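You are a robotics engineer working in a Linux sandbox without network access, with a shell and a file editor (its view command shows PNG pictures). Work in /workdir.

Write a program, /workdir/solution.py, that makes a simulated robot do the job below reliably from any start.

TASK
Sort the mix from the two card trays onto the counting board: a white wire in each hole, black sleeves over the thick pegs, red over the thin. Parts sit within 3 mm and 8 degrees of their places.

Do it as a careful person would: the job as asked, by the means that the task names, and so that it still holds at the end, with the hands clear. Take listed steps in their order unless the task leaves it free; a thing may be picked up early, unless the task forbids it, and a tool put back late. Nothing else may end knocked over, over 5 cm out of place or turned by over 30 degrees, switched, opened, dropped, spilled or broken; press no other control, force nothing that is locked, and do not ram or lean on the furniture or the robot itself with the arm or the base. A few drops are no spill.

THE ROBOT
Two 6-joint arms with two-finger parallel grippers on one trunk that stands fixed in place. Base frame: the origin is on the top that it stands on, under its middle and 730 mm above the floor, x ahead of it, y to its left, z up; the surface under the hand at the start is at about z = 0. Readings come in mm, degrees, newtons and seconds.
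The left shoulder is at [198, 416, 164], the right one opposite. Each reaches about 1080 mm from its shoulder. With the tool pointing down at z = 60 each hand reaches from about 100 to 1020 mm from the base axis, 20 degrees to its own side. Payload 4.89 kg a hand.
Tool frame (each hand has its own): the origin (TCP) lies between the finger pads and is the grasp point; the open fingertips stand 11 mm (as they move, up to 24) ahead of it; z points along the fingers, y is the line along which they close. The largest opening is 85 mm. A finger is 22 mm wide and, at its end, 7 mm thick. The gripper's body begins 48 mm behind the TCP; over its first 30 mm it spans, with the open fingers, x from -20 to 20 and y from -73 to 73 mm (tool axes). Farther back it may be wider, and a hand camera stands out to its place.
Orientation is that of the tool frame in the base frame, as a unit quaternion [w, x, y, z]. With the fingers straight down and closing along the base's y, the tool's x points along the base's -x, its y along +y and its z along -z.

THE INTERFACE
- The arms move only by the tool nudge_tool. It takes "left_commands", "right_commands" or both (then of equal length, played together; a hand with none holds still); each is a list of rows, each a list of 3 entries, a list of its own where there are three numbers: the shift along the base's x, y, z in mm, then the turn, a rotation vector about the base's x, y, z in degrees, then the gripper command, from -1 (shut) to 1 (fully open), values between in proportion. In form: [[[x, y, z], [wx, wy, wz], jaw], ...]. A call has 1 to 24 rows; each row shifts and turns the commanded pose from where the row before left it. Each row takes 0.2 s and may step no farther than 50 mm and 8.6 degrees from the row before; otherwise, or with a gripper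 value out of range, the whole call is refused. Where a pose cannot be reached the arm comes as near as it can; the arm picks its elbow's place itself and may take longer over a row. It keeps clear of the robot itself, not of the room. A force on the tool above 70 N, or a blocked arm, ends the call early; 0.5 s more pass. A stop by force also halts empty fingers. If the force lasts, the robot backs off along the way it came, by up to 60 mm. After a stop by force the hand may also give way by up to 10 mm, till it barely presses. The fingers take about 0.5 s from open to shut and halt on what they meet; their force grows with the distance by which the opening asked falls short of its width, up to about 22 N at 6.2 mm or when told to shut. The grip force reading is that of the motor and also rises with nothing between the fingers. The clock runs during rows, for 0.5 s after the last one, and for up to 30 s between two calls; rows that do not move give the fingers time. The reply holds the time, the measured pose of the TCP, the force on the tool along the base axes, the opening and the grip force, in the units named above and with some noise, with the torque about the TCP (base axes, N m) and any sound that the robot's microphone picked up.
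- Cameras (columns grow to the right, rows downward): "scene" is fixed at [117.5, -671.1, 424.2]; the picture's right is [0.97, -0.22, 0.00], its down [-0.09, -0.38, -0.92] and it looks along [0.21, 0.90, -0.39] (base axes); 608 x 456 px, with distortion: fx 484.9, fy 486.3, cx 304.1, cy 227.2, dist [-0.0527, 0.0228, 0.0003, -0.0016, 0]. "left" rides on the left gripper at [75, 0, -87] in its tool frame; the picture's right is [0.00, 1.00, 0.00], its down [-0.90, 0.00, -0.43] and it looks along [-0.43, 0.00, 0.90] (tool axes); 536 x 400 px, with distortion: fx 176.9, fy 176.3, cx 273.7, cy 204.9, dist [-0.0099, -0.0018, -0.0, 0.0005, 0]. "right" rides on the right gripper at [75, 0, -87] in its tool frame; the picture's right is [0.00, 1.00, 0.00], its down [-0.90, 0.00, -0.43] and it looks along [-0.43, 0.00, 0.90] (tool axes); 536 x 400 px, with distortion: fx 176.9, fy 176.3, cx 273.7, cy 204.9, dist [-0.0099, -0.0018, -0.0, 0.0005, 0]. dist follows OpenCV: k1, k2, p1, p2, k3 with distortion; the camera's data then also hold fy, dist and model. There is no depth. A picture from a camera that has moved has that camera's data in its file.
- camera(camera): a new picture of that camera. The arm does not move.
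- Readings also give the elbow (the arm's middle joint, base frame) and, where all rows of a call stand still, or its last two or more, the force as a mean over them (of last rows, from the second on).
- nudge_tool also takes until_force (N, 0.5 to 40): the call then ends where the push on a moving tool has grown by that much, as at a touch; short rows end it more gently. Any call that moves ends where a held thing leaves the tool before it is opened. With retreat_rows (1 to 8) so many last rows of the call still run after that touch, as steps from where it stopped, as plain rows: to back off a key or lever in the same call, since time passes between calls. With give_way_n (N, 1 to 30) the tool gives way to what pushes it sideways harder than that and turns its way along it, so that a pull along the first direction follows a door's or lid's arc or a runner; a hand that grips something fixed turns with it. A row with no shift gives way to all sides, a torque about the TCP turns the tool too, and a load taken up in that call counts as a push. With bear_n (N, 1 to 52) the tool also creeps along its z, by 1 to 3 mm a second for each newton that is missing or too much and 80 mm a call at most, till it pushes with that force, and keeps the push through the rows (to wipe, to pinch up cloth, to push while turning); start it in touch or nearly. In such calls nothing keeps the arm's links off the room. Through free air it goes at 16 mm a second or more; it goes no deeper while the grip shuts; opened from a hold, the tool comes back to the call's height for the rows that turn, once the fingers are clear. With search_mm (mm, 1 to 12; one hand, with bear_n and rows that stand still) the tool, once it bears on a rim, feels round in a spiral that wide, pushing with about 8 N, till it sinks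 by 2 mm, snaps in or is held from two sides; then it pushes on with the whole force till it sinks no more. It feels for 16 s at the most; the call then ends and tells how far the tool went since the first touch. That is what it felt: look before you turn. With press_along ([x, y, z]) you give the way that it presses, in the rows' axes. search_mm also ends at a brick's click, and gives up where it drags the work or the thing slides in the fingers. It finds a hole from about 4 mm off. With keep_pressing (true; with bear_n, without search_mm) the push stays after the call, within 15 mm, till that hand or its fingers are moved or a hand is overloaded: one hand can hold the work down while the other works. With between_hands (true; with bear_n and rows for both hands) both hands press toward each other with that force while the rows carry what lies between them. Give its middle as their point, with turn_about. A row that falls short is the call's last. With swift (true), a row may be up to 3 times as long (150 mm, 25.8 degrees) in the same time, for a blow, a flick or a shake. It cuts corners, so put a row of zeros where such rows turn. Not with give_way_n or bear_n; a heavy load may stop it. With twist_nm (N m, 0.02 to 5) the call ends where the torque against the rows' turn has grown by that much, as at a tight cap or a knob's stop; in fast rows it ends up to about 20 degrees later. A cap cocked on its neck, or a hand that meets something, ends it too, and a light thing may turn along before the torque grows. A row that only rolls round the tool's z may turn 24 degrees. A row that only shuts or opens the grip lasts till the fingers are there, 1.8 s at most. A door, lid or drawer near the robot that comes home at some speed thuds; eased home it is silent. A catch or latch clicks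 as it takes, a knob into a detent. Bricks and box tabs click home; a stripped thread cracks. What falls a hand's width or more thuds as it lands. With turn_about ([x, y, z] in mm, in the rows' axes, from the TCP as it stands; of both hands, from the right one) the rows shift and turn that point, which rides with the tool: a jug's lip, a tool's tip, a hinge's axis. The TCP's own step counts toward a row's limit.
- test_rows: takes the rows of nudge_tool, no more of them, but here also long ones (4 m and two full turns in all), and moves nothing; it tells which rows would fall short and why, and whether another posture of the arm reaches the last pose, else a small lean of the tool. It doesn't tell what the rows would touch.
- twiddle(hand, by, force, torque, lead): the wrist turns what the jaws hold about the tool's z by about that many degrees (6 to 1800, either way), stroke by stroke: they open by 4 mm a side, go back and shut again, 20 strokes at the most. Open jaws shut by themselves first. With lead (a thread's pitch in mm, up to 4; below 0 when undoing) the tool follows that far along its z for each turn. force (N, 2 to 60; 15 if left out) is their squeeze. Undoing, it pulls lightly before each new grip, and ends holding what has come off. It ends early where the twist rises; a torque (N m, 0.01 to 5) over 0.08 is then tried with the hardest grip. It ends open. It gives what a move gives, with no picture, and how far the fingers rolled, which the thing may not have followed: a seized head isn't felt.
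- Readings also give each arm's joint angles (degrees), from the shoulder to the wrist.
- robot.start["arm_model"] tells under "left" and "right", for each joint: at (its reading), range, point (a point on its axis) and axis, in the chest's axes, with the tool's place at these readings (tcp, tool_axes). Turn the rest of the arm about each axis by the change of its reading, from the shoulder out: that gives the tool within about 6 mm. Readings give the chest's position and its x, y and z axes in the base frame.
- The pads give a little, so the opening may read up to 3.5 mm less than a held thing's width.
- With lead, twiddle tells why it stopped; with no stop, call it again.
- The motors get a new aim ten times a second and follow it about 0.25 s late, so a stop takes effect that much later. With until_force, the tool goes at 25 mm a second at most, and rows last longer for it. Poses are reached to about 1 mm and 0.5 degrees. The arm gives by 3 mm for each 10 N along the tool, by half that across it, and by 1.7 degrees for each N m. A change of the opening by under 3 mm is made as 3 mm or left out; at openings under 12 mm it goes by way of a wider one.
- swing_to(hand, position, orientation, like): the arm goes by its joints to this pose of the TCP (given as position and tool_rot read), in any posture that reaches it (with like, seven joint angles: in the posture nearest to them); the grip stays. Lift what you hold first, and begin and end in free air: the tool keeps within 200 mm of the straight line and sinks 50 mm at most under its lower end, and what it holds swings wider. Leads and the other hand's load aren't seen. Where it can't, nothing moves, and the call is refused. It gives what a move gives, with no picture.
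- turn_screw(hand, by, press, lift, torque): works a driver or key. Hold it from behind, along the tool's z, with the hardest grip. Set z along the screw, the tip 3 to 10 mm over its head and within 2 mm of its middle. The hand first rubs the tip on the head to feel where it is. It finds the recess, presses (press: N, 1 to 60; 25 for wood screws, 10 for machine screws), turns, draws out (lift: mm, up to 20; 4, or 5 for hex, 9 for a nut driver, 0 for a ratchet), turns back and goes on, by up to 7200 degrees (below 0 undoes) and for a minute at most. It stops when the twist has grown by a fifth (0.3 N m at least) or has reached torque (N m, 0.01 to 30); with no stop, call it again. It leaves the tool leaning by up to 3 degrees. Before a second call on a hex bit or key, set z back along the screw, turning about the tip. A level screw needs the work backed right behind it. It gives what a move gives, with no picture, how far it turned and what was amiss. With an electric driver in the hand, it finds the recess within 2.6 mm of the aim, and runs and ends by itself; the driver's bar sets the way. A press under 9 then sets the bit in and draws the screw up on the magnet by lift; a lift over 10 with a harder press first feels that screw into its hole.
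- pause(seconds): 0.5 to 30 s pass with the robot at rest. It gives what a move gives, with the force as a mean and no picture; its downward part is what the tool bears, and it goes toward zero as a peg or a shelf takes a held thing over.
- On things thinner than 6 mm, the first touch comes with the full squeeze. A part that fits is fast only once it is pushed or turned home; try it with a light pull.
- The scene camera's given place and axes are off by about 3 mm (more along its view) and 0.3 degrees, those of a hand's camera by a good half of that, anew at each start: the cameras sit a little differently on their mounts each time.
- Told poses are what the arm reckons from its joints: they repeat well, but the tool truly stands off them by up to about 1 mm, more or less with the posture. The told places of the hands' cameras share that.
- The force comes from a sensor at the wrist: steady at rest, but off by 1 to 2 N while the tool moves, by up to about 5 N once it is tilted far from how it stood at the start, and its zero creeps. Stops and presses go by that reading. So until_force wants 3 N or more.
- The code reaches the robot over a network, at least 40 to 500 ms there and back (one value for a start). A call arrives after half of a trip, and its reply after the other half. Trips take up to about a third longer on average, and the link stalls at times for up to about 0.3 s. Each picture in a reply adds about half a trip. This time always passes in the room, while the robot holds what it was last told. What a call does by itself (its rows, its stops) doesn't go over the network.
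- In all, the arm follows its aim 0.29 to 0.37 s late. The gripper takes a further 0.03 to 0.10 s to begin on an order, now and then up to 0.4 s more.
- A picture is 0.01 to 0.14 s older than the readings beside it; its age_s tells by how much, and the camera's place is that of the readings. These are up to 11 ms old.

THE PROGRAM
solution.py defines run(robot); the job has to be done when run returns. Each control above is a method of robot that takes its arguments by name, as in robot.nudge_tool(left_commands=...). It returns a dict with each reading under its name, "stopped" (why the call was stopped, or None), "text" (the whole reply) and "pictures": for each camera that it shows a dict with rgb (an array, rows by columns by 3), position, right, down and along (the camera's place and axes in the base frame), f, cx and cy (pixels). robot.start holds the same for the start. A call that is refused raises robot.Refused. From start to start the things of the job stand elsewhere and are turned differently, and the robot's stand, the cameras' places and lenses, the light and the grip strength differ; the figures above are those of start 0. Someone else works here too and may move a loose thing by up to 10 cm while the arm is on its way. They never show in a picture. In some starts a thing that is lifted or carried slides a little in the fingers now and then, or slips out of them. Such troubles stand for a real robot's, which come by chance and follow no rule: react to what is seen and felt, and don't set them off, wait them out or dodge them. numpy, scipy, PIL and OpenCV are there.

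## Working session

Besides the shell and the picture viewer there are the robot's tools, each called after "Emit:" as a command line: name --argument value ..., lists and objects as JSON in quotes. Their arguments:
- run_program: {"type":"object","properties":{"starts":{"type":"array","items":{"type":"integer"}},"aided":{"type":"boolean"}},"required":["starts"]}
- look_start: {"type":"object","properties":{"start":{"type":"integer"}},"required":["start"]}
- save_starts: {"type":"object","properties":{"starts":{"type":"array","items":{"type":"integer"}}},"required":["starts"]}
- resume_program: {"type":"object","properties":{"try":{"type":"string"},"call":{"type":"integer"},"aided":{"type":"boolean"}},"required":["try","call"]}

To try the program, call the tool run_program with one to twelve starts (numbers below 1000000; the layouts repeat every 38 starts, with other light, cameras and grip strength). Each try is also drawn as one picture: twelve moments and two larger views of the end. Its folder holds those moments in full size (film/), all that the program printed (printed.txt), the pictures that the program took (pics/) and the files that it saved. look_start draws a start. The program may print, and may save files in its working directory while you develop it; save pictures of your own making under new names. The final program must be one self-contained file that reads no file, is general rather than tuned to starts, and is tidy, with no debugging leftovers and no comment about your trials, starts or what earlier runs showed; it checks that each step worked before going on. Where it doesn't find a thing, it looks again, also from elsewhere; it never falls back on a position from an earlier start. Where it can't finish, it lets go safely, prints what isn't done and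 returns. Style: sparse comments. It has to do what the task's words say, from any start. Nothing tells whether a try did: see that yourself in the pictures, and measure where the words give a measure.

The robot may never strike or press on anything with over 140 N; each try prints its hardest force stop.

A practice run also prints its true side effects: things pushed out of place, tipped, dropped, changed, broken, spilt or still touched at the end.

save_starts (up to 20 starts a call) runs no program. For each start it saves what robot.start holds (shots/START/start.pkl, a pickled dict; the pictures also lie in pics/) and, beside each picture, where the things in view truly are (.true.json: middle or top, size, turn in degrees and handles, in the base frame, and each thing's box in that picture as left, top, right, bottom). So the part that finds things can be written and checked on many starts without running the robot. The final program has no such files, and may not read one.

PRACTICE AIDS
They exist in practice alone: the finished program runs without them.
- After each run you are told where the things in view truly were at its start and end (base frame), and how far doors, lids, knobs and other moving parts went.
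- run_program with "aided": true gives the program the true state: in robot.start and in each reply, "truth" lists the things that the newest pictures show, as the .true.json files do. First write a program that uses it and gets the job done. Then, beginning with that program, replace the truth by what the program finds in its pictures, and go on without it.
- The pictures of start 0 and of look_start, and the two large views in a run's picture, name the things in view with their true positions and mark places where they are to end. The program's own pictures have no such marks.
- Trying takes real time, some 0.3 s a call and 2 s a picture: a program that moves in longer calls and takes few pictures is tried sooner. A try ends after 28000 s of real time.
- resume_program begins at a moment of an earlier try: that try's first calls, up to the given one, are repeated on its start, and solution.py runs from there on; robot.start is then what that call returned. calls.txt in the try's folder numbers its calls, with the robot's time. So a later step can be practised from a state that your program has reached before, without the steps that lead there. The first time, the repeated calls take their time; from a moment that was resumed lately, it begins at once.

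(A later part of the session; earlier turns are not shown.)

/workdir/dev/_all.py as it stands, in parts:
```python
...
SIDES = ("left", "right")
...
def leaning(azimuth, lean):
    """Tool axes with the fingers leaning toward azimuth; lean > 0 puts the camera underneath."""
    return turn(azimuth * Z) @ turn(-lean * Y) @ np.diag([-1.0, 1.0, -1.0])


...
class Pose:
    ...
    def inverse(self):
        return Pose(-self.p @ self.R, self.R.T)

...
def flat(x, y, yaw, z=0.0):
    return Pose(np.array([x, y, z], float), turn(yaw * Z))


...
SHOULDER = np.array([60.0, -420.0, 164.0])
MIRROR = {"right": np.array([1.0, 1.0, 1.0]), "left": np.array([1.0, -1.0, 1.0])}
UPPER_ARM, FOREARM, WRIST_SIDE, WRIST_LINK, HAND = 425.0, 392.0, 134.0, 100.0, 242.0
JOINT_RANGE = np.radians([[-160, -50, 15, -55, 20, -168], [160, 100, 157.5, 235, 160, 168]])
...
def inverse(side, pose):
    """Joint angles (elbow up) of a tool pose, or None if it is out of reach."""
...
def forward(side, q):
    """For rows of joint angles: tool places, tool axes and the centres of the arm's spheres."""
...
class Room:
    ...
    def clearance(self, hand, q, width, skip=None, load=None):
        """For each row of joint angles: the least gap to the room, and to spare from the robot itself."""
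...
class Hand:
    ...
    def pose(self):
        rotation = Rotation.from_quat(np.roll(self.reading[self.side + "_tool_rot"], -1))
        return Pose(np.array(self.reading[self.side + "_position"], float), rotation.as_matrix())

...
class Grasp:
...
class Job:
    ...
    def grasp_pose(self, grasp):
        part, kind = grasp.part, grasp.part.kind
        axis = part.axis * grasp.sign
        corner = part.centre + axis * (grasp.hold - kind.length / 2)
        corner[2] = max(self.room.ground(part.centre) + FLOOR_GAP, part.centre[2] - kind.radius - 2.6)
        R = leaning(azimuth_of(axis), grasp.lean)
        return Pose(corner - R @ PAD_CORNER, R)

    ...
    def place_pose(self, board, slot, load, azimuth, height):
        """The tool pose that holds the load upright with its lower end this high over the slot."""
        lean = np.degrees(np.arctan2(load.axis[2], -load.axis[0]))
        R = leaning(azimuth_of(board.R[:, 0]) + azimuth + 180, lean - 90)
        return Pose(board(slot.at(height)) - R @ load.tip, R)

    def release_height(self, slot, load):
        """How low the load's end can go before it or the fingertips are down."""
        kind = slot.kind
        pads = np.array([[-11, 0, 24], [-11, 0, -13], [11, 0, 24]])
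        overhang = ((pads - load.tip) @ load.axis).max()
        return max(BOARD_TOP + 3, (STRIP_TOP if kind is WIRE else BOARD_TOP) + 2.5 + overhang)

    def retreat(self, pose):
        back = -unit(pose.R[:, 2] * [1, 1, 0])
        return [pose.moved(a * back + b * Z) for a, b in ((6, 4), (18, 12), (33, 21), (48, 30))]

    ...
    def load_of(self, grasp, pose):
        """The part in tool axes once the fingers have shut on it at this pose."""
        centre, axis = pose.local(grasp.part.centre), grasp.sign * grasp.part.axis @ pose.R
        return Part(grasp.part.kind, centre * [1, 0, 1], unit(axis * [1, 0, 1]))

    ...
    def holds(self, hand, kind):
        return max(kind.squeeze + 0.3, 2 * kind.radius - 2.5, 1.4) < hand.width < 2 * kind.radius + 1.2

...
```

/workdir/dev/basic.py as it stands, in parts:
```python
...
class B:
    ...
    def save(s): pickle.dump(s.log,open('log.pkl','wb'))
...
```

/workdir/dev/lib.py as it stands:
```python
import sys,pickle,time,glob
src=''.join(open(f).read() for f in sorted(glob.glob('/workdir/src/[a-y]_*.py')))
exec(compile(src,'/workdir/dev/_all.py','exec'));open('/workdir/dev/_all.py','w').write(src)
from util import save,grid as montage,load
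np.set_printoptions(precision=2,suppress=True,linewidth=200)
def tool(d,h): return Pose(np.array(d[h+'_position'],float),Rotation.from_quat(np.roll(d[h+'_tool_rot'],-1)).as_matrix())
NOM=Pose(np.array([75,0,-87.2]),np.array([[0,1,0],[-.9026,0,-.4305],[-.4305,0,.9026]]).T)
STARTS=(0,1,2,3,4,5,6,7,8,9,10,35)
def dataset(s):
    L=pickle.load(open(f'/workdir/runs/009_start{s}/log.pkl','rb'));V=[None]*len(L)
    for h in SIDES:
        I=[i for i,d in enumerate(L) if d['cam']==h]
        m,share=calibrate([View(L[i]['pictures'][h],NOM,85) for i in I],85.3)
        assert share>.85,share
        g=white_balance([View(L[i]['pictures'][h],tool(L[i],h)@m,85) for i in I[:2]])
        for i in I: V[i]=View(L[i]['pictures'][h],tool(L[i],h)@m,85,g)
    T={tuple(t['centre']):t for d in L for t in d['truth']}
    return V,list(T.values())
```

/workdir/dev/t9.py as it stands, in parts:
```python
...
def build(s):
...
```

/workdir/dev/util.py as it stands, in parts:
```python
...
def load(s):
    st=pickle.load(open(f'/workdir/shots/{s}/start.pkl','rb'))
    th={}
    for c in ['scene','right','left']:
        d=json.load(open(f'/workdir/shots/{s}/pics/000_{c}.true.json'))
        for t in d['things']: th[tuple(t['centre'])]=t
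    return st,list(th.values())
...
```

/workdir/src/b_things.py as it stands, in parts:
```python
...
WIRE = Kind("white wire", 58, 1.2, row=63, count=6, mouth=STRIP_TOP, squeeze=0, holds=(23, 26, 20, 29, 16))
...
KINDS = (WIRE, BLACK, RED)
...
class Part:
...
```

```bash
cd /workdir; cat src/c_vision.py
```

```text
# ---------------------------------------------------------------- vision

# Outlines of the gripper in a hand camera's picture (right half, as slopes from the optical axis).
SHUT_OUTLINE = [(0, 0.06), (0.19, 0.06), (0.33, 0.26), (1.42, 0.92), (1.42, 1.3), (0, 1.3)]
OPEN_OUTLINE = [(0, 0.6), (0.3, 0.6), (0.3, 0.1), (0.54, 0.1), (0.7, 0.35), (1.6, 0.9), (1.6, 1.3), (0, 1.3)]


class View:
    """A picture, white-balanced, with the pose of the camera that took it."""

    def __init__(self, picture, pose, opening, balance=1.0):
        self.rgb = (picture["rgb"] * balance).astype(np.float32)
        self.pose = pose
        self.focal = np.array([picture["f"], picture.get("fy", picture["f"])])
        self.middle = np.array([picture["cx"], picture["cy"]]) - 0.5
        self.distortion = picture.get("dist", np.zeros(5))
        half = np.array(OPEN_OUTLINE if opening > 30 else SHUT_OUTLINE)
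        outline = np.r_[half, half[::-1] * [-1, 1]] * self.focal + self.middle
        self.free = cv2.fillPoly(np.ones(self.rgb.shape[:2], np.float32), [outline.astype(np.int32)], 0)

    def hide(self, spheres):
        """Leave out the pixels that these spheres cover."""
        rows, columns = self.free.shape
        slopes = (level_grid((2, 2), (columns, rows), 0, 4)[..., :2] - self.middle) / self.focal
        rays = unit(np.dstack([slopes, np.ones(slopes.shape[:2])]))
        centres = self.pose.local(spheres[:, :3])
        tangent = np.sqrt(np.maximum((centres**2).sum(1) - (spheres[:, 3] + 10) ** 2, 1))
        covered = (rays @ centres.T > tangent).any(2).T
        self.free[cv2.resize(np.uint8(covered), (columns, rows), interpolation=cv2.INTER_NEAREST) > 0] = 0

    def project(self, points):
        c = self.pose.local(points)
        depth = np.maximum(c[..., 2], 1e-3)
        x, y = np.clip(c[..., 0] / depth, -2.2, 2.2), np.clip(c[..., 1] / depth, -2.2, 2.2)
        k1, k2, p1, p2, k3 = self.distortion
        r2 = x * x + y * y
        gain = 1 + r2 * (k1 + r2 * (k2 + r2 * k3))
        bent = [x * gain + 2 * p1 * x * y + p2 * (r2 + 2 * x * x), y * gain + 2 * p2 * x * y + p1 * (r2 + 2 * y * y)]
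        return np.stack(bent, -1) * self.focal + self.middle

    def sees(self, points):
        return sample(self.free, self.project(points)) > 0.99

    def look(self, points):
        """Colours at these points, and which of them are in the picture and clear of the gripper."""
        pixels = self.project(points)
        return sample(self.rgb, pixels), sample(self.free, pixels) > 0.99


def sample(image, pixels):
    grid = np.asarray(pixels, np.float32).reshape(-1, pixels.shape[-2] if pixels.ndim > 1 else 1, 2)
    values = cv2.remap(image, grid, None, cv2.INTER_LINEAR)
    return values.reshape(pixels.shape[:-1] + image.shape[2:])


def level_grid(low, high, height, step):
    x, y = np.meshgrid(np.arange(low[0], high[0], step), np.arange(low[1], high[1], step), indexing="ij")
    return np.stack([x, y, np.full(x.shape, float(height))], -1)


def white_balance(views):
    """Gains that make the bench top grey."""
    grid = level_grid((100, -300), (550, 700), 0, 10)
    colours = np.concatenate([rgb[seen] for rgb, seen in (view.look(grid) for view in views)])
    colours = colours[(colours[:, 2] > np.median(colours[:, 2])) & (colours.max(1) < 252)]
    tint = np.median(colours / colours.mean(1, keepdims=True), axis=0)
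    return 1 / tint


def edge_points(edges, spacing):
    """Points along edges (start, end, way to the bright side), with those directions."""
    rows = []
    for start, end, bright in np.array(edges, float):
        length = np.linalg.norm(end - start)
        margin = min(2.5, 0.25 * length) / length
        for share in np.linspace(margin, 1 - margin, max(3, int(length / spacing))):
            rows.append((start + share * (end - start), (end - start) / length, bright))
    return np.array(rows).transpose(1, 0, 2)


def brightness(rgb):
    return rgb[..., 1:].mean(-1)


def paleness(rgb):
    return 200 * rgb[..., 2] / (rgb[..., 0] + 5)


def find_edges(view, shade, points, along, bright, reach):
    """The strongest step to bright across each edge point: pixel, normal and whether one was found."""
    pixels = view.project(points)
    tangent = unit(view.project(points + 0.1 * along) - pixels + 1e-9)
    normal = tangent[:, ::-1] * [1, -1]
    normal *= np.sign(((view.project(points + 0.1 * bright) - pixels) * normal).sum(1, keepdims=True))
    steps = np.arange(-reach - 0.75, reach + 0.8, 0.25)
    grey = shade(view.rgb)
    probes = (pixels[:, None, None] + steps[:, None, None] * normal[:, None, None]
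              + np.array([[-1], [0], [1]]) * tangent[:, None, None])
    profile = ndimage.map_coordinates(grey, [probes[..., 1], probes[..., 0]], mode="nearest").mean(2)
    slope = profile[:, 6:] - profile[:, :-6]
    best = slope.argmax(1)
    found = (best > 0) & (best < slope.shape[1] - 1) & (slope.max(1) > 0.07 * profile.max(1) + 2)
    best = best.clip(1, slope.shape[1] - 2)
    before, peak, after = (slope[np.arange(len(best)), best + k] for k in (-1, 0, 1))
    offset = steps[best + 3] + 0.125 * (before - after) / np.minimum(before - 2 * peak + after, -1e-6)
    return pixels + offset[:, None] * normal, normal, found


def fit_edges(sightings, pose, spread, reaches, shade=brightness, masked=True):
    """Move a rigid thing until its edges (in its own axes, per view) meet those in the pictures.

    Returns the new pose and the share of edge points that agree with it."""
    change = np.zeros(6)
    for reach in reaches:
        now = pose.nudged(change)
        matches, tried = [], 0
        for view, (points, along, bright) in sightings:
            pixels, normal, found = find_edges(view, shade, now(points), along @ now.R.T, bright @ now.R.T, reach)
            seen = view.sees(now(points)) | (not masked)
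            tried += seen.sum()
            matches.append((view, points[found & seen], pixels[found & seen], normal[found & seen]))

        def misses(change):
            moved = pose.nudged(change)
            return np.concatenate([((v.project(moved(p)) - px) * n).sum(1) for v, p, px, n in matches])

        def cost(change):
            miss = misses(change) / (0.15 * reach)
            return np.r_[np.sign(miss) * np.sqrt(np.log1p(miss**2)), change / spread]

        change = least_squares(cost, change, x_scale=spread, max_nfev=15).x
    return pose.nudged(change), (np.abs(misses(change)) < 0.6).sum() / max(tried, 30)


def calibrate(views, opening):
    """The camera's pose in tool axes, from where the open fingertips show (views in tool axes)."""
    near, far, edges = 8.9, -10.5, []
    for s in (-1, 1):
        y = s * opening / 2
        edges += [((near, y + s, 0), (near, y + 6 * s, 0), Z), ((near, y, 0), (far, y, 0), Z),
                  ((far, y, 0), (far, y, -14), -s * Y)]
    tips = Pose(11.0 * Z, np.eye(3))
    sightings = [(view, edge_points(edges, 1.5)) for view in views]
    seen, share = fit_edges(sightings, tips, np.array([2, 2, 3, 0.02, 0.02, 0.02]), (5, 2.5, 1.5, 1.5), masked=False)
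    return views[0].pose.moved(tips.p - seen.p), share


def box_outline(eye, low, high, sides):
    """Top edges of a box that stand against a brighter ground, as seen from eye."""
    edges = []
    for axis, sign in sides:
        start, end = np.array([low[0], low[1], high[2]], float), np.array(high, float)
        start[axis] = end[axis] = (high if sign > 0 else low)[axis]
        if sign * (eye[axis] - start[axis]) > 0:
            start[2] = end[2] = low[2]
        edges.append((start, end, sign * np.eye(3)[axis]))
    return edges


def tray_edges(eye):
    sides = [(0, -1), (0, 1), (1, -1), (1, 1)]
    return edge_points(box_outline(eye, [*-TRAY_HALF, 0], [*TRAY_HALF, TRAY_RIM], sides), 6)


def board_edges(eye):
    (x, y), top = BOARD_HALF, BOARD_TOP
    outline = box_outline(eye, [-x, -y, 0], [STRIP_FRONT - 25, y, top], [(0, -1), (1, -1), (1, 1)])
    outline += box_outline(eye, [STRIP_FRONT, -y, 0], [x, y, STRIP_TOP], [(0, 1), (1, -1), (1, 1)])
    edges = [edge for edge in outline if edge[0][2] > 0]
    edges += box_outline(eye, [STRIP_FRONT, -y, top], [x, y, STRIP_TOP], [(0, -1)])
    panels = [[(a, -50, top), (b, -50, top), (b, 50, top), (a, 50, top)] for a, b in LABELS]
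    if STRIP_FRONT - eye[0] > 0.25 * eye[2]:
        panels.append([(STRIP_FRONT, s, z) for s, z in ((-50, 17), (-50, 31), (50, 31), (50, 17))])
    for corners in np.array(panels, float):
        for a, b in zip(corners, np.roll(corners, 1, 0)):
            edges.append((a, b, unit(corners.mean(0) - (a + b) / 2)))
    return edge_points(edges, 4)


def fit_board(views, pose, spread, reaches):
    return fit_edges([(v, board_edges(pose.local(v.pose.p))) for v in views], pose, np.array(spread), reaches)


def fit_tray(views, pose):
    sightings = [(v, tray_edges(pose.local(v.pose.p))) for v in views]
    return fit_edges(sightings, pose, np.array([6, 6, 0.01, 0.01, 0.01, 3]), (4, 2.5, 2), paleness)


def board_tints(x, y):
    tints = np.zeros(x.shape + (2,), np.float32)
    on = (abs(x) < BOARD_HALF[0]) & (abs(y) < BOARD_HALF[1])
    tints[on] = 0.27, 0.12
    tints[on & (x > STRIP_FRONT)] = 0.30, 0.22
    for a, b in LABELS:
        tints[(x > a) & (x < b) & (abs(y) < 50)] = 0.1, 0.05
    return tints, (abs(x) < BOARD_HALF[0] + 16) & (abs(y) < BOARD_HALF[1] + 16)


def tray_tints(x, y):
    on = (abs(x) < TRAY_HALF[0]) & (abs(y) < TRAY_HALF[1])
    return on[..., None] * np.float32([0.18, 0.06]), (abs(x) < TRAY_HALF[0] + 16) & (abs(y) < TRAY_HALF[1] + 16)


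def match_tints(views, template, yaws, count):
    """The best places on the bench for a flat pattern of brown tints."""
    step, half = 5.0, 38
    grid = level_grid((-120, -520), (860, 960), BOARD_TOP, step)
    total, weight = 0, 0
    for view in views:
        rgb, seen = view.look(grid)
        tints = (rgb[..., :1] - rgb[..., [2, 1]]) / (rgb.sum(2, keepdims=True) + 10)
        total, weight = total + tints.clip(0, 0.35) * seen[..., None], weight + seen[..., None]
    tints = np.float32(total / np.maximum(weight, 1))
    around = level_grid([-half * step] * 2, [half * step + 1] * 2, 0, step)
    scores = []
    for yaw in yaws:
        local = flat(0, 0, yaw).local(around)
        pattern, mask = template(local[..., 0], local[..., 1])
        mask = np.float32(mask)[..., None].repeat(2, 2)
        scores.append(-cv2.matchTemplate(tints, pattern, cv2.TM_SQDIFF, mask=mask) / (pattern**2).sum())
    scores, places = np.array(scores), grid[half:-half, half:-half]
    poses = []
    for _ in range(count):
        k, i, j = np.unravel_index(scores.argmax(), scores.shape)
        poses.append(flat(*places[i, j, :2], yaws[k]))
        scores[:, np.linalg.norm(places - places[i, j], axis=2) < 150] = -np.inf
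    return poses


def likeness(rgb, kind):
    """How much each colour looks like the kind of part, against card, wood or the bench top."""
    r, g, b = np.moveaxis(rgb, -1, 0)
    if kind is RED:
        return (r - g) - 0.6 * (g - b)
    if kind is BLACK:
        return 0.6 * b - 1.2 * r
    return 2.5 * (b - 0.6 * r)


def spot_parts(view, kind, low, high, height):
    """Lying parts of one kind in a rectangle of the bench: (strength, centre, axis), strongest first."""
    pad = 40
    grid = level_grid(np.subtract(low, pad), np.add(high, pad), height, 1.0)
    rgb, seen = view.look(grid)
    if not seen.any():
        return []
    score = cv2.GaussianBlur(likeness(rgb, kind) / np.median(rgb[seen][:, 0]), (0, 0), 0.4 + kind.radius / 4)
    score[~seen] = np.nan
    rows, columns = score.shape
    half, flank = kind.length / 2, 1.25 * kind.radius + 3.5
    best = np.zeros((rows - 2 * pad, columns - 2 * pad))
    azimuths = np.zeros_like(best)
    for azimuth in np.arange(0, 180, 4 if kind is WIRE else 12):
        axes = turn(azimuth * Z)[:2, :2]

        def at(along, across):
            i, j = (axes @ [along, across]).round().astype(int) + pad
            return score[i:i + best.shape[0], j:j + best.shape[1]]

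        stations = np.linspace(-1, 1, 5) * (half - 4)
        inside = np.sort([at(s, 0) for s in stations], axis=0)
        around = [sum(at(s, side * flank) for s in stations[::2]) / 3 for side in (-1, 1)]
        around += [at(side * (half + flank - 1), 0) for side in (-1, 1)]
        contrast = np.nan_to_num(inside[:2].mean(0) - np.max(around, axis=0) + 0 * inside[-1])
        azimuths[contrast > best] = azimuth
        best = np.maximum(best, contrast)
    found = []
    while best.max() > 0.12 and len(found) < 20:
        i, j = np.unravel_index(best.argmax(), best.shape)
        found.append((best[i, j], grid[i + pad, j + pad], heading(azimuths[i, j])))
        cv2.circle(best, (int(j), int(i)), 14, 0, -1)
    return found


def outline_distance(view, kind, centre, axis, pixels):
    """Signed distance of pixels from the outline of a part (negative inside)."""
    across = unit(np.cross(axis, centre - view.pose.p))
    angles = np.linspace(0, 2 * np.pi, 20, endpoint=False)[:, None]
    ring = kind.radius * (np.cos(angles) * across + np.sin(angles) * np.cross(axis, across))
    rims = view.project(np.r_[ring + axis * kind.length / 2, ring - axis * kind.length / 2] + centre)
    hull = rims[cv2.convexHull(np.float32(rims), returnPoints=False)[:, 0]]
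    normals = unit((np.roll(hull, -1, 0) - hull)[:, ::-1] * [1, -1] + 1e-12)
    return (pixels @ normals.T - (hull * normals).sum(1)).max(1)


def fit_part(view, kind, place, spread, blurs=(2.0, 0.8)):
    """Fit the outline of a part, whose centre and axis are place(change), to the picture.

    Returns the change, the contrast to the ground and the share of variation that the outline explains."""
    change = np.zeros(len(spread))
    for blur in blurs:
        centre, axis = place(change)
        ends = view.project(centre + np.outer([-0.5, 0.5], axis * kind.length))
        margin = 3 + 2.5 * blur
        size = margin + 2 + 1.5 * kind.radius * view.focal[0] / np.linalg.norm(centre - view.pose.p)
        low, high = np.maximum(ends.min(0) - size, 0), np.minimum(ends.max(0) + size, view.free.shape[::-1])
        pixels = level_grid(low.astype(int), high.astype(int), 0, 1)[..., :2].reshape(-1, 2)
        pixels = pixels[outline_distance(view, kind, centre, axis, pixels) < margin]
        column, row = pixels.astype(int).T
        usable = view.free[row, column] > 0
        if usable.sum() < max(20, 0.6 * len(usable)):
            return change, 0.0, 0.0
        pixels, column, row = pixels[usable], column[usable], row[usable]
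        image = cv2.GaussianBlur(likeness(view.rgb, kind), (0, 0), max(blur - 0.6, 0.1))
        score = image[row, column] / np.percentile(view.rgb[row, column, 0], 75)
        score -= score.mean()

        def explain(change):
            cover = ndtr(-outline_distance(view, kind, *place(change), pixels) / blur)
            cover -= cover.mean()
            contrast = max(cover @ score, 0) / (cover @ cover + 1e-9)
            return contrast, score - contrast * cover

        def cost(change):
            return np.r_[explain(change)[1] / score.std(), change / spread]

        change = least_squares(cost, change, x_scale=spread, max_nfev=15).x
    contrast, rest = explain(change)
    return change, contrast, 1 - rest.var() / score.var()


def fit_lying(view, part, blurs=(2.0, 0.8)):
    def place(change):
        return part.centre + [change[0], change[1], 0], turn(change[2] * Z) @ part.axis

    change, contrast, explained = fit_part(view, part.kind, place, np.array([4.0, 4.0, 15.0]), blurs)
    return Part(part.kind, *place(change)), contrast, explained


def tall_points(first, second):
    """Edge points of whatever stands high on the bench, by stereo between two views."""
    eye = first.pose.p
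    ground = level_grid(eye[:2] - [200, 600], eye[:2] + [900, 600], 0, 4.0)
    heights = eye[2] * (1 - 1 / np.linspace(1, eye[2] / (eye[2] - CARD_HEIGHT), 50))

    def texture(view):
        grey = np.log(view.rgb.mean(2) + 15)
        return np.dstack([cv2.GaussianBlur(grey, (0, 0), 0.9) - cv2.GaussianBlur(grey, (0, 0), 3), view.free])

    def mean(image):
        return cv2.blur(image, (7, 7))

    own, free = np.moveaxis(sample(texture(first), first.project(ground)), -1, 0)
    keep = (mean(own * own) > 0.03**2) & (mean(free) > 0.99)
    image, scores = texture(second), []
    for height in heights:
        other, free = np.moveaxis(sample(image, second.project(eye + (ground - eye) * (1 - height / eye[2]))), -1, 0)
        scores.append((2 * mean(own * other) / (mean(own * own + other * other) + 1e-6) * (mean(free) > 0.99))[keep])
    scores = np.array(scores)
    best, top = scores.argmax(0), scores.max(0)
    rival = np.where(abs(np.arange(len(heights))[:, None] - best) > 3, scores, -1).max(0)
    sure = (top > 0.85) & (rival < top - 0.15) & (heights[best] > 45)
    return eye + (ground[keep][sure] - eye) * (1 - heights[best[sure], None] / eye[2])


def find_card(points, facing):
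    """The middle of the leaning card's foot and its half width (wider where its ends are in doubt)."""
    def depths(yaw):
        return points @ (heading(yaw) - np.tan(np.radians(CARD_LEAN)) * Z)

    yaws, bins = facing + np.arange(-45, 46), np.arange(0, 1000, 3)
    votes = np.array([np.convolve(np.histogram(depths(yaw), bins)[0], [1, 1, 1], "same") for yaw in yaws])
    k, i = np.unravel_index(votes.argmax(), votes.shape)
    if votes.max() < 300:
        return None
    foot = flat(*(bins[i] + 1.5) * heading(yaws[k])[:2], yaws[k])
    sideways = foot.local(points[abs(depths(yaws[k]) - bins[i] - 1.5) < 5])[:, 1]
    middles = np.arange(-900, 900, 5)
    held = (abs(sideways - middles[:, None]) < CARD_WIDTH / 2).sum(1)
    middles = middles[held >= 0.995 * held.max()]
    return Pose(foot(middles.mean() * Y), foot.R), (CARD_WIDTH + np.ptp(middles)) / 2


def never_bare(views, grid):
    """Where on the bench the views show something, but none of them the bare top."""
    shown = bare = np.zeros(grid.shape[:2], bool)
    for view in views:
        rgb, seen = view.look(grid)
        light = rgb.mean(2)
        grey = np.ptp(rgb, axis=2) < 0.18 * light
        shown, bare = shown | seen, bare | (seen & grey & (light > 0.4 * np.median(light[seen & grey])))
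    return shown & ~bare
```

View /workdir/start0/pics/000_scene.png

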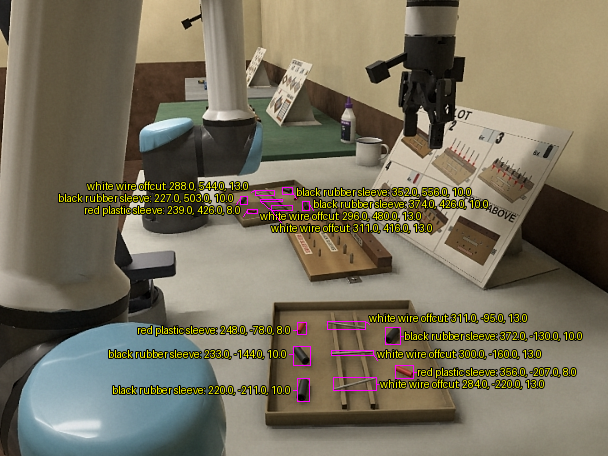

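```bash
cd /workdir/dev; time python t9.py "[0,6]"
```

```text
0 2 (45,48) (30,47) w[311, 416]NONE (-15,19) w[284, -220]l30 (30,40) (90,38) (45,22) (30,27) b[227, 503]NONE (75,18) (75,22) b[233, -144]NOPLACE (30,47) (15,26) (75,19) r[356, -207]NOPLACE 15
6 2 (-30,22) (-30,19) (60,43) (-60,17) (-45,18) w[176, -154]NOPLACE (-45,23) (75,20) (75,53) b[254, -150]NOROUTE (45,0) b[84, -177]NOPLACE b[118, -118]NOPLACE (-45,27) (-45,18) r[154, -60]l30 (60,20) r[214, -217]NOPLACE 19
real	0m35.126s
user	0m33.344s
sys	0m1.356s
```

```bash
cd /workdir/dev; cat > t10.py <<'E'
from t9 import *
def why(room,hand,poses,width,skip):
    q=[inverse(hand.side,p) for p in poses]
    if any(x is None for x in q): return ' far'
    q=np.array(q);bad=((q<JOINT_RANGE[0])|(q>JOINT_RANGE[1])).any(0)
    if bad.any(): return ' q'+''.join(str(i+1) for i in np.where(bad)[0])+' '*(2-bad.sum())
    gap,spare=room.clearance(hand,q,width,skip)
    if spare.min()<0: return f's{spare.min():3.0f}'
    return f'{gap.min():4.1f}' if gap.min()>-9.9 else f'{gap.min():4.0f}'
if __name__=='__main__':
  for s in (0,6):
    job=build(s);room=job.room;room.loose0=room.loose;room.loose=[]
    for kind in KINDS:
      for hand in job.hands:
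        part=Part(kind,np.array([300,0,(12 if kind is WIRE else 4)+kind.radius]),X);g=Grasp(hand,part,1,30,kind.holds[0]);room.trays,T=[flat(300,0,0)],room.trays;load=job.load_of(g,job.grasp_pose(g));room.trays=T
        S=[s for s in room.slots if s.kind is kind]
        for slot in (S[0],S[-1]):
            o=[]
            for az in range(-120,121,15):
                top,low=kind.mouth+29,job.release_height(slot,load)
                poses=[job.place_pose(room.board,slot,load,az,h) for h in np.linspace(top,low+2,3)]
                o.append(why(room,hand,poses+job.retreat(poses[-1]),kind.opening,slot))
            print(s,kind.name[:3],hand.side[0],f'{slot.y:5.0f}',' '.join(o))
      for s_ in S: s_.filled=True
    print(' '*13,' '.join(f'{a:4d}' for a in range(-120,121,15)))
E
python t10.py
```

```text
0 whi l  -105  4.7  4.7  4.7  4.7  q3   q34  q346  q46  4.7  4.7  4.7 s-15 s-27 s-20  4.7  4.7  4.7
0 whi l   105  4.7  4.7  4.7  4.7  4.7  q3   far  far  q2346  q34  q4   4.7 s -6 s-26 s-26 s -9  4.7
0 whi r  -105  far  far  far s -5 s-23 s-55 s-52  4.7 s-17 s-16  q6   q6   4.7  4.7  4.7  4.7  4.7
0 whi r   105  far  far  far  far  far  far s-80 s-112 s-111 s-53  4.7  q6   q6   4.7  4.7  4.7  4.7
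0 bla l  -105  -24  -15  -11  q3   q34  q34  q346  q4   7.1  7.1  7.1 s-23 s-27 s-13  7.1  4.4  4.3
0 bla l   105  4.3  4.4  7.1  7.1  q3   q23  far  far  far  q34  q34  4.0 s-17 s-27 s-23 s -4  -24
0 bla r  -105  far  far  -11  4.1 s-56 s-101 s-57 s-14 s-54 s-56 s -5  q46  q4   7.1  7.1  4.4  4.3
0 bla r   105  far  far  far  far  far  far s-115 s-125 s-119 s-67 s-19  q6   q6   4.1  -11  -15  -24
0 red l   -63 -9.8  -11  q3   q3   far  far  q2346  q34  q4   4.7 s -4 s-26 s-26 s-10  0.0 -4.2 -3.5
0 red l    63 -3.5 -4.2  0.0  q3   q23  far  far  far  q2346  q34  q3  s-13 s-27 s-25 s-10  -11 -9.8
0 red r   -63  far  far  far s-39 s-94 s-119 s-73 s-20 s-62 s-89 s-58  q46  q46  4.3  0.0 -4.2 -3.5
0 red r    63  far  far  far  far  far s-78 s-120 s-119 s-78 s-38 s-52  q6   q6  -1.9  0.0  -11 -9.8
              -120 -105  -90  -75  -60  -45  -30  -15    0   15   30   45   60   75   90  105  120
6 whi l  -105  4.7  4.7  4.7  4.7  4.7  q3   q34  q34  q346  q346  q4  s-35 s-39 s-20 s-27 s-17  4.7
6 whi l   105  4.7  4.7  4.7  4.7  4.7  4.7  4.7  q3   q34  q34  q346  q4   4.7  4.7  4.7 s-23 s-27
6 whi r  -105  4.7  4.7  4.7  4.7  4.7  4.7 s-62 s-103 s-56 s-23 s-48 s-52 s-34  q4   q46  q34  q34
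6 whi r   105  far  far  far  far  far  far  far  q3  s-34 s-73 s-78 s-11  4.7  4.7  q6   q6   4.7
6 bla l  -105  -24  -14  -11  3.7  2.3  q3   far  far  q2346  q346  q4  s-21 s-84 s-49 s-27 s-14  4.3
6 bla l   105  4.3  4.4  7.1  7.1  7.1  7.1  7.1  q3   far  far  q2346  q346  q4   3.7  -11 s-23 s-27
6 bla r  -105  -24  -14  -11  3.7  2.3 s-45 s-105 s-107 s-55 s-26 s-46 s-91 s-84 s-39  q46  q46  q4 
6 bla r   105  far  far  far  far  far  far  far  far s-65 s-106 s-116 s-51 s -6 s-10  q6   q6   -24
6 red l   -63 -9.5  -11  1.3  4.7  4.0  q3   far  far  far  q2346  q34  q3  s-28 s-63 s-27 s-18 -3.5
6 red l    63 -3.5 -3.0  1.3  4.7  4.7  4.7  q3   q23  far  far  far  q34  q34  4.7 s-14 s-27 s-24
6 red r   -63 -9.5  -11  1.3  far  far  q3  s-94 s-127 s-94 s-31 s -8 s-55 s-88 s-89  q6   q46  q4 
6 red r    63  far  far  far  far  far  far  far  far s-99 s-123 s-97 s-55 s-26 s-68  q6   q6  -9.5
              -120 -105  -90  -75  -60  -45  -30  -15    0   15   30   45   60   75   90  105  120
```

```bash
cd /workdir/dev; python - <<'E'
from lib import *
st,T=load(0)
for s in SIDES:
    m=st['arm_model'][s]
    print(s, m.keys() if hasattr(m,'keys') else type(m))
    js=m['joints'] if 'joints' in m else m
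    for j in js: print(j)
print(st['text'][:1500])
E
cat selfc.py; ls ../runs
```

```text
left dict_keys(['at', 'range', 'point', 'axis', 'slides', 'tcp', 'tool_axes'])
at
range
point
axis
slides
tcp
tool_axes
right dict_keys(['at', 'range', 'point', 'axis', 'slides', 'tcp', 'tool_axes'])
at
range
point
axis
slides
tcp
tool_axes
t: 0.0
left_position: [207.5, 920.1, 332.3]
left_tool_rot: [0.0, 0.0, 1.0, 0.0]
left_force: [0.0, 0.0, 0.0]
left_torque: [0.0, 0.0, 0.0]
left_gripper_width: 85.3
left_grip_force: 0.0
left_joint angles: [-88.5, 1.7, 0.0, 90.5, 92.1, 90.0, -88.5]
left_elbow: [67.0, 432.0, 588.9]
right_position: [473.4, 34.5, 261.3]
right_tool_rot: [0.001, 0.0, 1.0, 0.0]
right_force: [0.0, 0.0, 0.0]
right_torque: [0.0, 0.0, 0.0]
right_gripper_width: 85.3
right_grip_force: 0.1
right_joint angles: [35.1, 15.6, 0.0, 84.8, 100.4, 90.0, 35.1]
right_elbow: [149.1, -349.0, 573.1]
chest position: [0.0, 0.0, 164.2]
chest axes: [[1.0, -0.0004, 0.0], [0.0004, 1.0, 0.0], [0.0, 0.0, 1.0]]
import sys,pickle,re;sys.path.insert(0,'/workdir/src')
from a_geometry import *
from collections import Counter
D=pickle.load(open('/workdir/runs/010_start0/log.pkl','rb'))
print(Counter(re.sub(r'[-\d.]+','#',t)[:260] for _,t in D).most_common(6))
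H=hand_spheres(17)
def feats(q):
    P,R,C=forward('left',q);C=C[0];h=Pose(P[0],R[0])(H[:,:3]);o=[]
    for S,rr in [(C[TUBE==k],TUBE_RADII[TUBE==k]) for k in (4,5,6,7)]+[(h,H[:,3])]:
        for k in (0,1,2,4):
            o.append((np.linalg.norm(S[:,None]-C[TUBE==k],axis=2)-rr[:,None]-TUBE_RADII[TUBE==k]).min())
    return np.array(o)
names=[a+'-'+b for a in ('fore','w1','w2','w3','hand') for b in ('base','hous','upper','fore')]
ok=[];bad=[]
for qs,t in D:
    m=re.search(r'row (\d+)',t)
    if not m: ok.append(feats(qs[-1]))
    elif 'body' in t or 'itself' in t:
        n=int(m[1]);bad.append(np.r_[feats(qs[n-1]),np.degrees(qs[n-1]),n])
        if n>1: ok.append(feats(qs[n-2]))
ok=np.array(ok);bad=np.array(bad);np.set_printoptions(precision=0,suppress=True,linewidth=200)
lo=ok.min(0);print(len(ok),len(bad))
for i,n in enumerate(names): print(n,np.sort(ok[:,i])[[0,1,2,5,10]],(bad[:,i]<lo[i]+3).sum())
rest=bad[~(bad[:,:20]<lo+3).any(1)];print(len(rest));print(rest[:12][:,[4,5,6,9,10,13,14,16,17,18,19,20,21,22,23,24,25,26]])
print('----')
for thr in [dict(),dict(a=5),dict(a=10)]:
    a=thr.get('a',0)
    lim={'w1-base':30,'w2-upper':35,'w2-hous':38,'w3-hous':38,'w3-upper':35,'hand-base':30,'hand-hous':30,'hand-upper':30,'hand-fore':30}
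    idx=[names.index(k) for k in lim];L=np.array(list(lim.values()))+a
    mo=(ok[:,idx]-L).min(1);mb=(bad[:,idx]-L).min(1);print(a,'ok rejected',(mo<0).sum(),'bad accepted',(mb>0).sum())
print([names[i] for i in idx]);print(np.c_[bad[:,idx],bad[:,20:]][np.argsort(-mb)[:25]])
002_start1
004_start0
005_start0
006_start0
007_start0
008_start0
009_start0
009_start1
009_start10
009_start2
009_start3
009_start35
009_start4
009_start5
009_start6
009_start7
009_start8
009_start9
010_start0
```

```bash
cd /workdir/dev; python - <<'E'
from lib import *
st,T=load(0)
for s in SIDES:
    m=st['arm_model'][s]
    for k in ('at','range','point','axis','slides'): print(s,k,m[k])
import re
D=pickle.load(open('/workdir/runs/010_start0/log.pkl','rb'))
from collections import Counter
for t,n in Counter(re.sub(r'[-\d.]+','#',t)[:460] for _,t in D).most_common(6): print(n,t)
E
```

```text
left at [-88.5, 1.66, 0.0, 90.46, 92.12, 90.0, -88.5]
left range [[-170.0, 170.0], [-95.0, 112.0], [0.0, 0.0], [2.0, 164.0], [-66.0, 273.0], [-170.0, 170.0], [-175.0, 175.0]]
left point [[60.0, 420.0, 0.0], [198.0, 416.4, 0.0], [198.0, 416.4, 0.0], [67.3, 432.1, 424.9], [77.6, 823.7, 410.4], [204.5, 820.4, 410.4], [207.1, 920.3, 310.4]]
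left axis [[0.0, 0.0, -1.0], [-0.9997, 0.0262, 0.0], [0.0, 0.0, 0.0], [-0.9997, 0.0262, 0.0], [0.9997, -0.0262, 0.0], [0.0262, 0.9997, 0.0], [0.0, 0.0, 1.0]]
left slides [False, False, False, False, False, False, False]
right at [35.13, 15.56, 0.0, 84.79, 100.44, 90.02, 35.12]
right range [[-170.0, 170.0], [-95.0, 112.0], [0.0, 0.0], [2.0, 164.0], [-66.0, 273.0], [-170.0, 170.0], [-175.0, 175.0]]
right point [[60.0, -420.0, 0.0], [-19.4, -307.1, 0.0], [-19.4, -307.1, 0.0], [149.2, -348.7, 409.5], [464.5, -126.8, 339.1], [391.5, -22.9, 339.1], [473.4, 34.7, 239.2]]
right axis [[0.0, 0.0, 1.0], [-0.5755, 0.8178, 0.0], [0.0, 0.0, 0.0], [-0.5755, 0.8178, 0.0], [0.5755, -0.8178, 0.0], [-0.8178, -0.5755, -0.0016], [0.0016, 0.0006, -1.0]]
right slides [False, False, False, False, False, False, False]
437 every row is in reach
42 left hand would fall short: row #, #, #, #, #, # (row #: the arm would meet the robot's body; short by # mm and # degrees; no clear posture reaches the last pose from here; it does with the tool turned by [#, #, #] degrees about the base axes)
37 left hand would fall short: row #, #, #, #, # (row #: the arm would meet the robot's body; short by # mm and # degrees; no clear posture reaches the last pose from here; it does with the tool turned by [#, #, #] degrees about the base axes)
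32 left hand would fall short: row #, #, #, # (row #: the arm would meet the robot's body; short by # mm and # degrees; no clear posture reaches the last pose from here; it does with the tool turned by [#, #, #] degrees about the base axes)
29 left hand would fall short: row #, #, #, #, #, #, # (row #: the arm would meet the robot's body; short by # mm and # degrees; no clear posture reaches the last pose from here; it does with the tool turned by [#, #, #] degrees about the base axes)
27 left hand would fall short: row #, #, # (row #: the arm would meet the robot's body; short by # mm and # degrees; no clear posture reaches the last pose from here; it does with the tool turned by [#, #, #] degrees about the base axes)
```

```bash
cd /workdir/dev; cat > flip.py <<'E'
import lib,t9,t10
from lib import *
def inverse_f(side, pose):
    m = MIRROR[side]
    x, z = pose.R[:, 0] * m, pose.R[:, 2] * m
    wrist = pose.p * m - HAND * z - SHOULDER
    radius = np.hypot(*wrist[:2])
    if radius <= WRIST_SIDE:
        return None
    pan = np.arctan2(wrist[1], wrist[0]) - np.arcsin(WRIST_SIDE / radius)
    out, across = np.array([[np.cos(pan), np.sin(pan), 0], [-np.sin(pan), np.cos(pan), 0]])
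    pitch = np.arctan2(-z @ out, -z[2])+np.pi
    link = out * np.cos(pitch) - Z * np.sin(pitch)
    a, b = (wrist - WRIST_LINK * link) @ np.array([out, Z]).T
    cosine = (a * a + b * b - UPPER_ARM**2 - FOREARM**2) / (2 * UPPER_ARM * FOREARM)
    if abs(cosine) >= 1:
        return None
    elbow = np.arccos(cosine)
    lift = np.arctan2(a, b) - np.arctan2(FOREARM * np.sin(elbow), UPPER_ARM + FOREARM * cosine)
    roll = np.arctan2(-x @ np.cross(z, link), -x @ link)
    return np.array([pan, lift, elbow, lift + elbow - pitch, -np.arccos(z @ across), roll])
def useflip():
    JR=np.radians([[-160, -50, 15, -60, -160, -168], [160, 100, 157.5, 235, -20, 168]])
    for m in (lib,t9,t10): m.inverse=inverse_f;m.JOINT_RANGE=JR
if __name__=='__main__':
    p=Pose(np.array([400,100,60.]),leaning(200,-60));q=inverse_f('right',p);P,R,C=forward('right',q);print(np.degrees(q),P,abs(R-p.R).max())
    useflip()
    src=open('t10.py').read().split("if __name__=='__main__':")[1]
    exec('if 1:'+src,t10.__dict__)
E
python flip.py
```

```text
[  55.76   31.21  101.32    7.1  -120.4    19.8 ] [[400. 100.  60.]] 3.3306690738754696e-16
0 whi l  -105  q4   q4   4.7  4.7  4.7  4.7  4.7  4.7 s -7 s-27 s-15  q4   q4   q4   q4   q4   q346
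0 whi l   105  q4   q4   q4   q4   4.7 s-29  q3   far s-61  4.7 s-27 s-20 s -5  q4   q4   q4   q4 
0 whi r  -105  far  far  far  far  far  q4   q4  s-45 s-27  4.7  4.7  4.7  4.7  4.7  4.7  4.7  q4 
0 whi r   105  far  far  far  far  far  far  far  far  far s-82 s -1  4.7  4.7  4.7  4.7  4.7  q4 
0 bla l  -105  q4   q4   -11  4.1  2.3 s-22  7.1  7.1 s-21 s-25 s-10  q4   q4   q4   q4   q4   q46
0 bla l   105  q4   q4   q4   q4  s-19  q3   far  far  far s -3 s-27 s-10  2.3  q4   q4   q4   q4 
0 bla r  -105  far  far  far  far  far  q4   q4  s-68 s-27 s -8  7.1  7.1  7.1  7.1  7.1  4.4  q4 
0 bla r   105  far  far  far  far  far  far  far  far  q34 s-106 s-31  4.0  2.3  4.1  -11  -15  q4 
0 red l   -63  q4   q4   0.0 s-24  q3   far  q3   4.7 s-26 s-21 s -3  q4   q4   q4   q4   q4   q46
0 red l    63  q4   q4   q4  s-29  q3   far  far  far s-63 s-27 s-17  4.7  q4   q4   q4   q4   q4 
0 red r   -63  far  far  far  far  far  far  q4   q4  s-24 s-22 s -6  4.7  4.7  4.7  0.0 -4.2 -3.5
0 red r    63  far  far  far  far  far  far  far  far s-108 s-68 s-10  4.7  4.0  4.7  0.0  -11 -9.8
              -120 -105  -90  -75  -60  -45  -30  -15    0   15   30   45   60   75   90  105  120
6 whi l  -105  q4   q4   q4   q4   4.7  4.7  4.7 s-28 s-10  4.7 s-14 s-35 s-32  q4   q4   q4   q4 
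6 whi l   105  q46  q4   q4   q4   q4   q4   4.7  4.7  4.7 s-22  4.7  4.7 s-22 s-25 s-11  q4   q4 
6 whi r  -105  q46  q346  far  far  far  far  q4   q4   q4   q4  s-19 s-35 s-32  4.7  4.7  4.7  4.7
6 whi r   105  far  far  far  far  far  far  far  far  far  far  q4  s-52 s -3  4.7  4.7  4.7  4.7
6 bla l  -105  q4   q4   q4   q4   2.3 s -8  q3   far  q3   7.1 s-22 s-59 s-84  q4   q4   q4   q4 
6 bla l   105  q46  q46  q4   q4   q4   q4   7.1 s -2 s-75  far  q3   4.0 s-21 s-26 s -6  q4   q4 
6 bla r  -105  q4   far  far  far  far  far  far  q4   q4   q4   q4  s-21 s-84 s-33 s -3  4.4  4.3
6 bla r   105  far  far  far  far  far  far  far  far  far  far  q34 s-112 s-22  3.7  -11  -14  -24
6 red l   -63  q4   q4   q4   q4   4.0 s-37  far  far  far  q3  s-17 s-38 s-66 s-63  q4   q4   q4 
6 red l    63  q46  q46  q4   q4   q4   q4  s-11  q3   far  far  far s-15 s-27 s-13  1.3  q4   q4 
6 red r   -63  far  far  far  far  far  far  far  far  far  q4   q4  s-28 s-28 s-63 s-27 -3.0 -3.5
6 red r    63  far  far  far  far  far  far  far  far  far  far  q34 s-104 s-43  4.7  1.3  -11 -9.5
              -120 -105  -90  -75  -60  -45  -30  -15    0   15   30   45   60   75   90  105  120
```

```bash
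cd /workdir/dev; python - <<'E'
from lib import *
ims=[]
for s in (0,6,35,3):
    st,T=load(s)
    im=st['pictures']['scene']['rgb'][60:330,340:608]
    ims.append(cv2.resize(im,None,fx=2.2,fy=2.2,interpolation=cv2.INTER_CUBIC))
save('card',np.vstack([np.hstack(ims[:2]),np.hstack(ims[2:])]))
E
```

```text
(no output)
```

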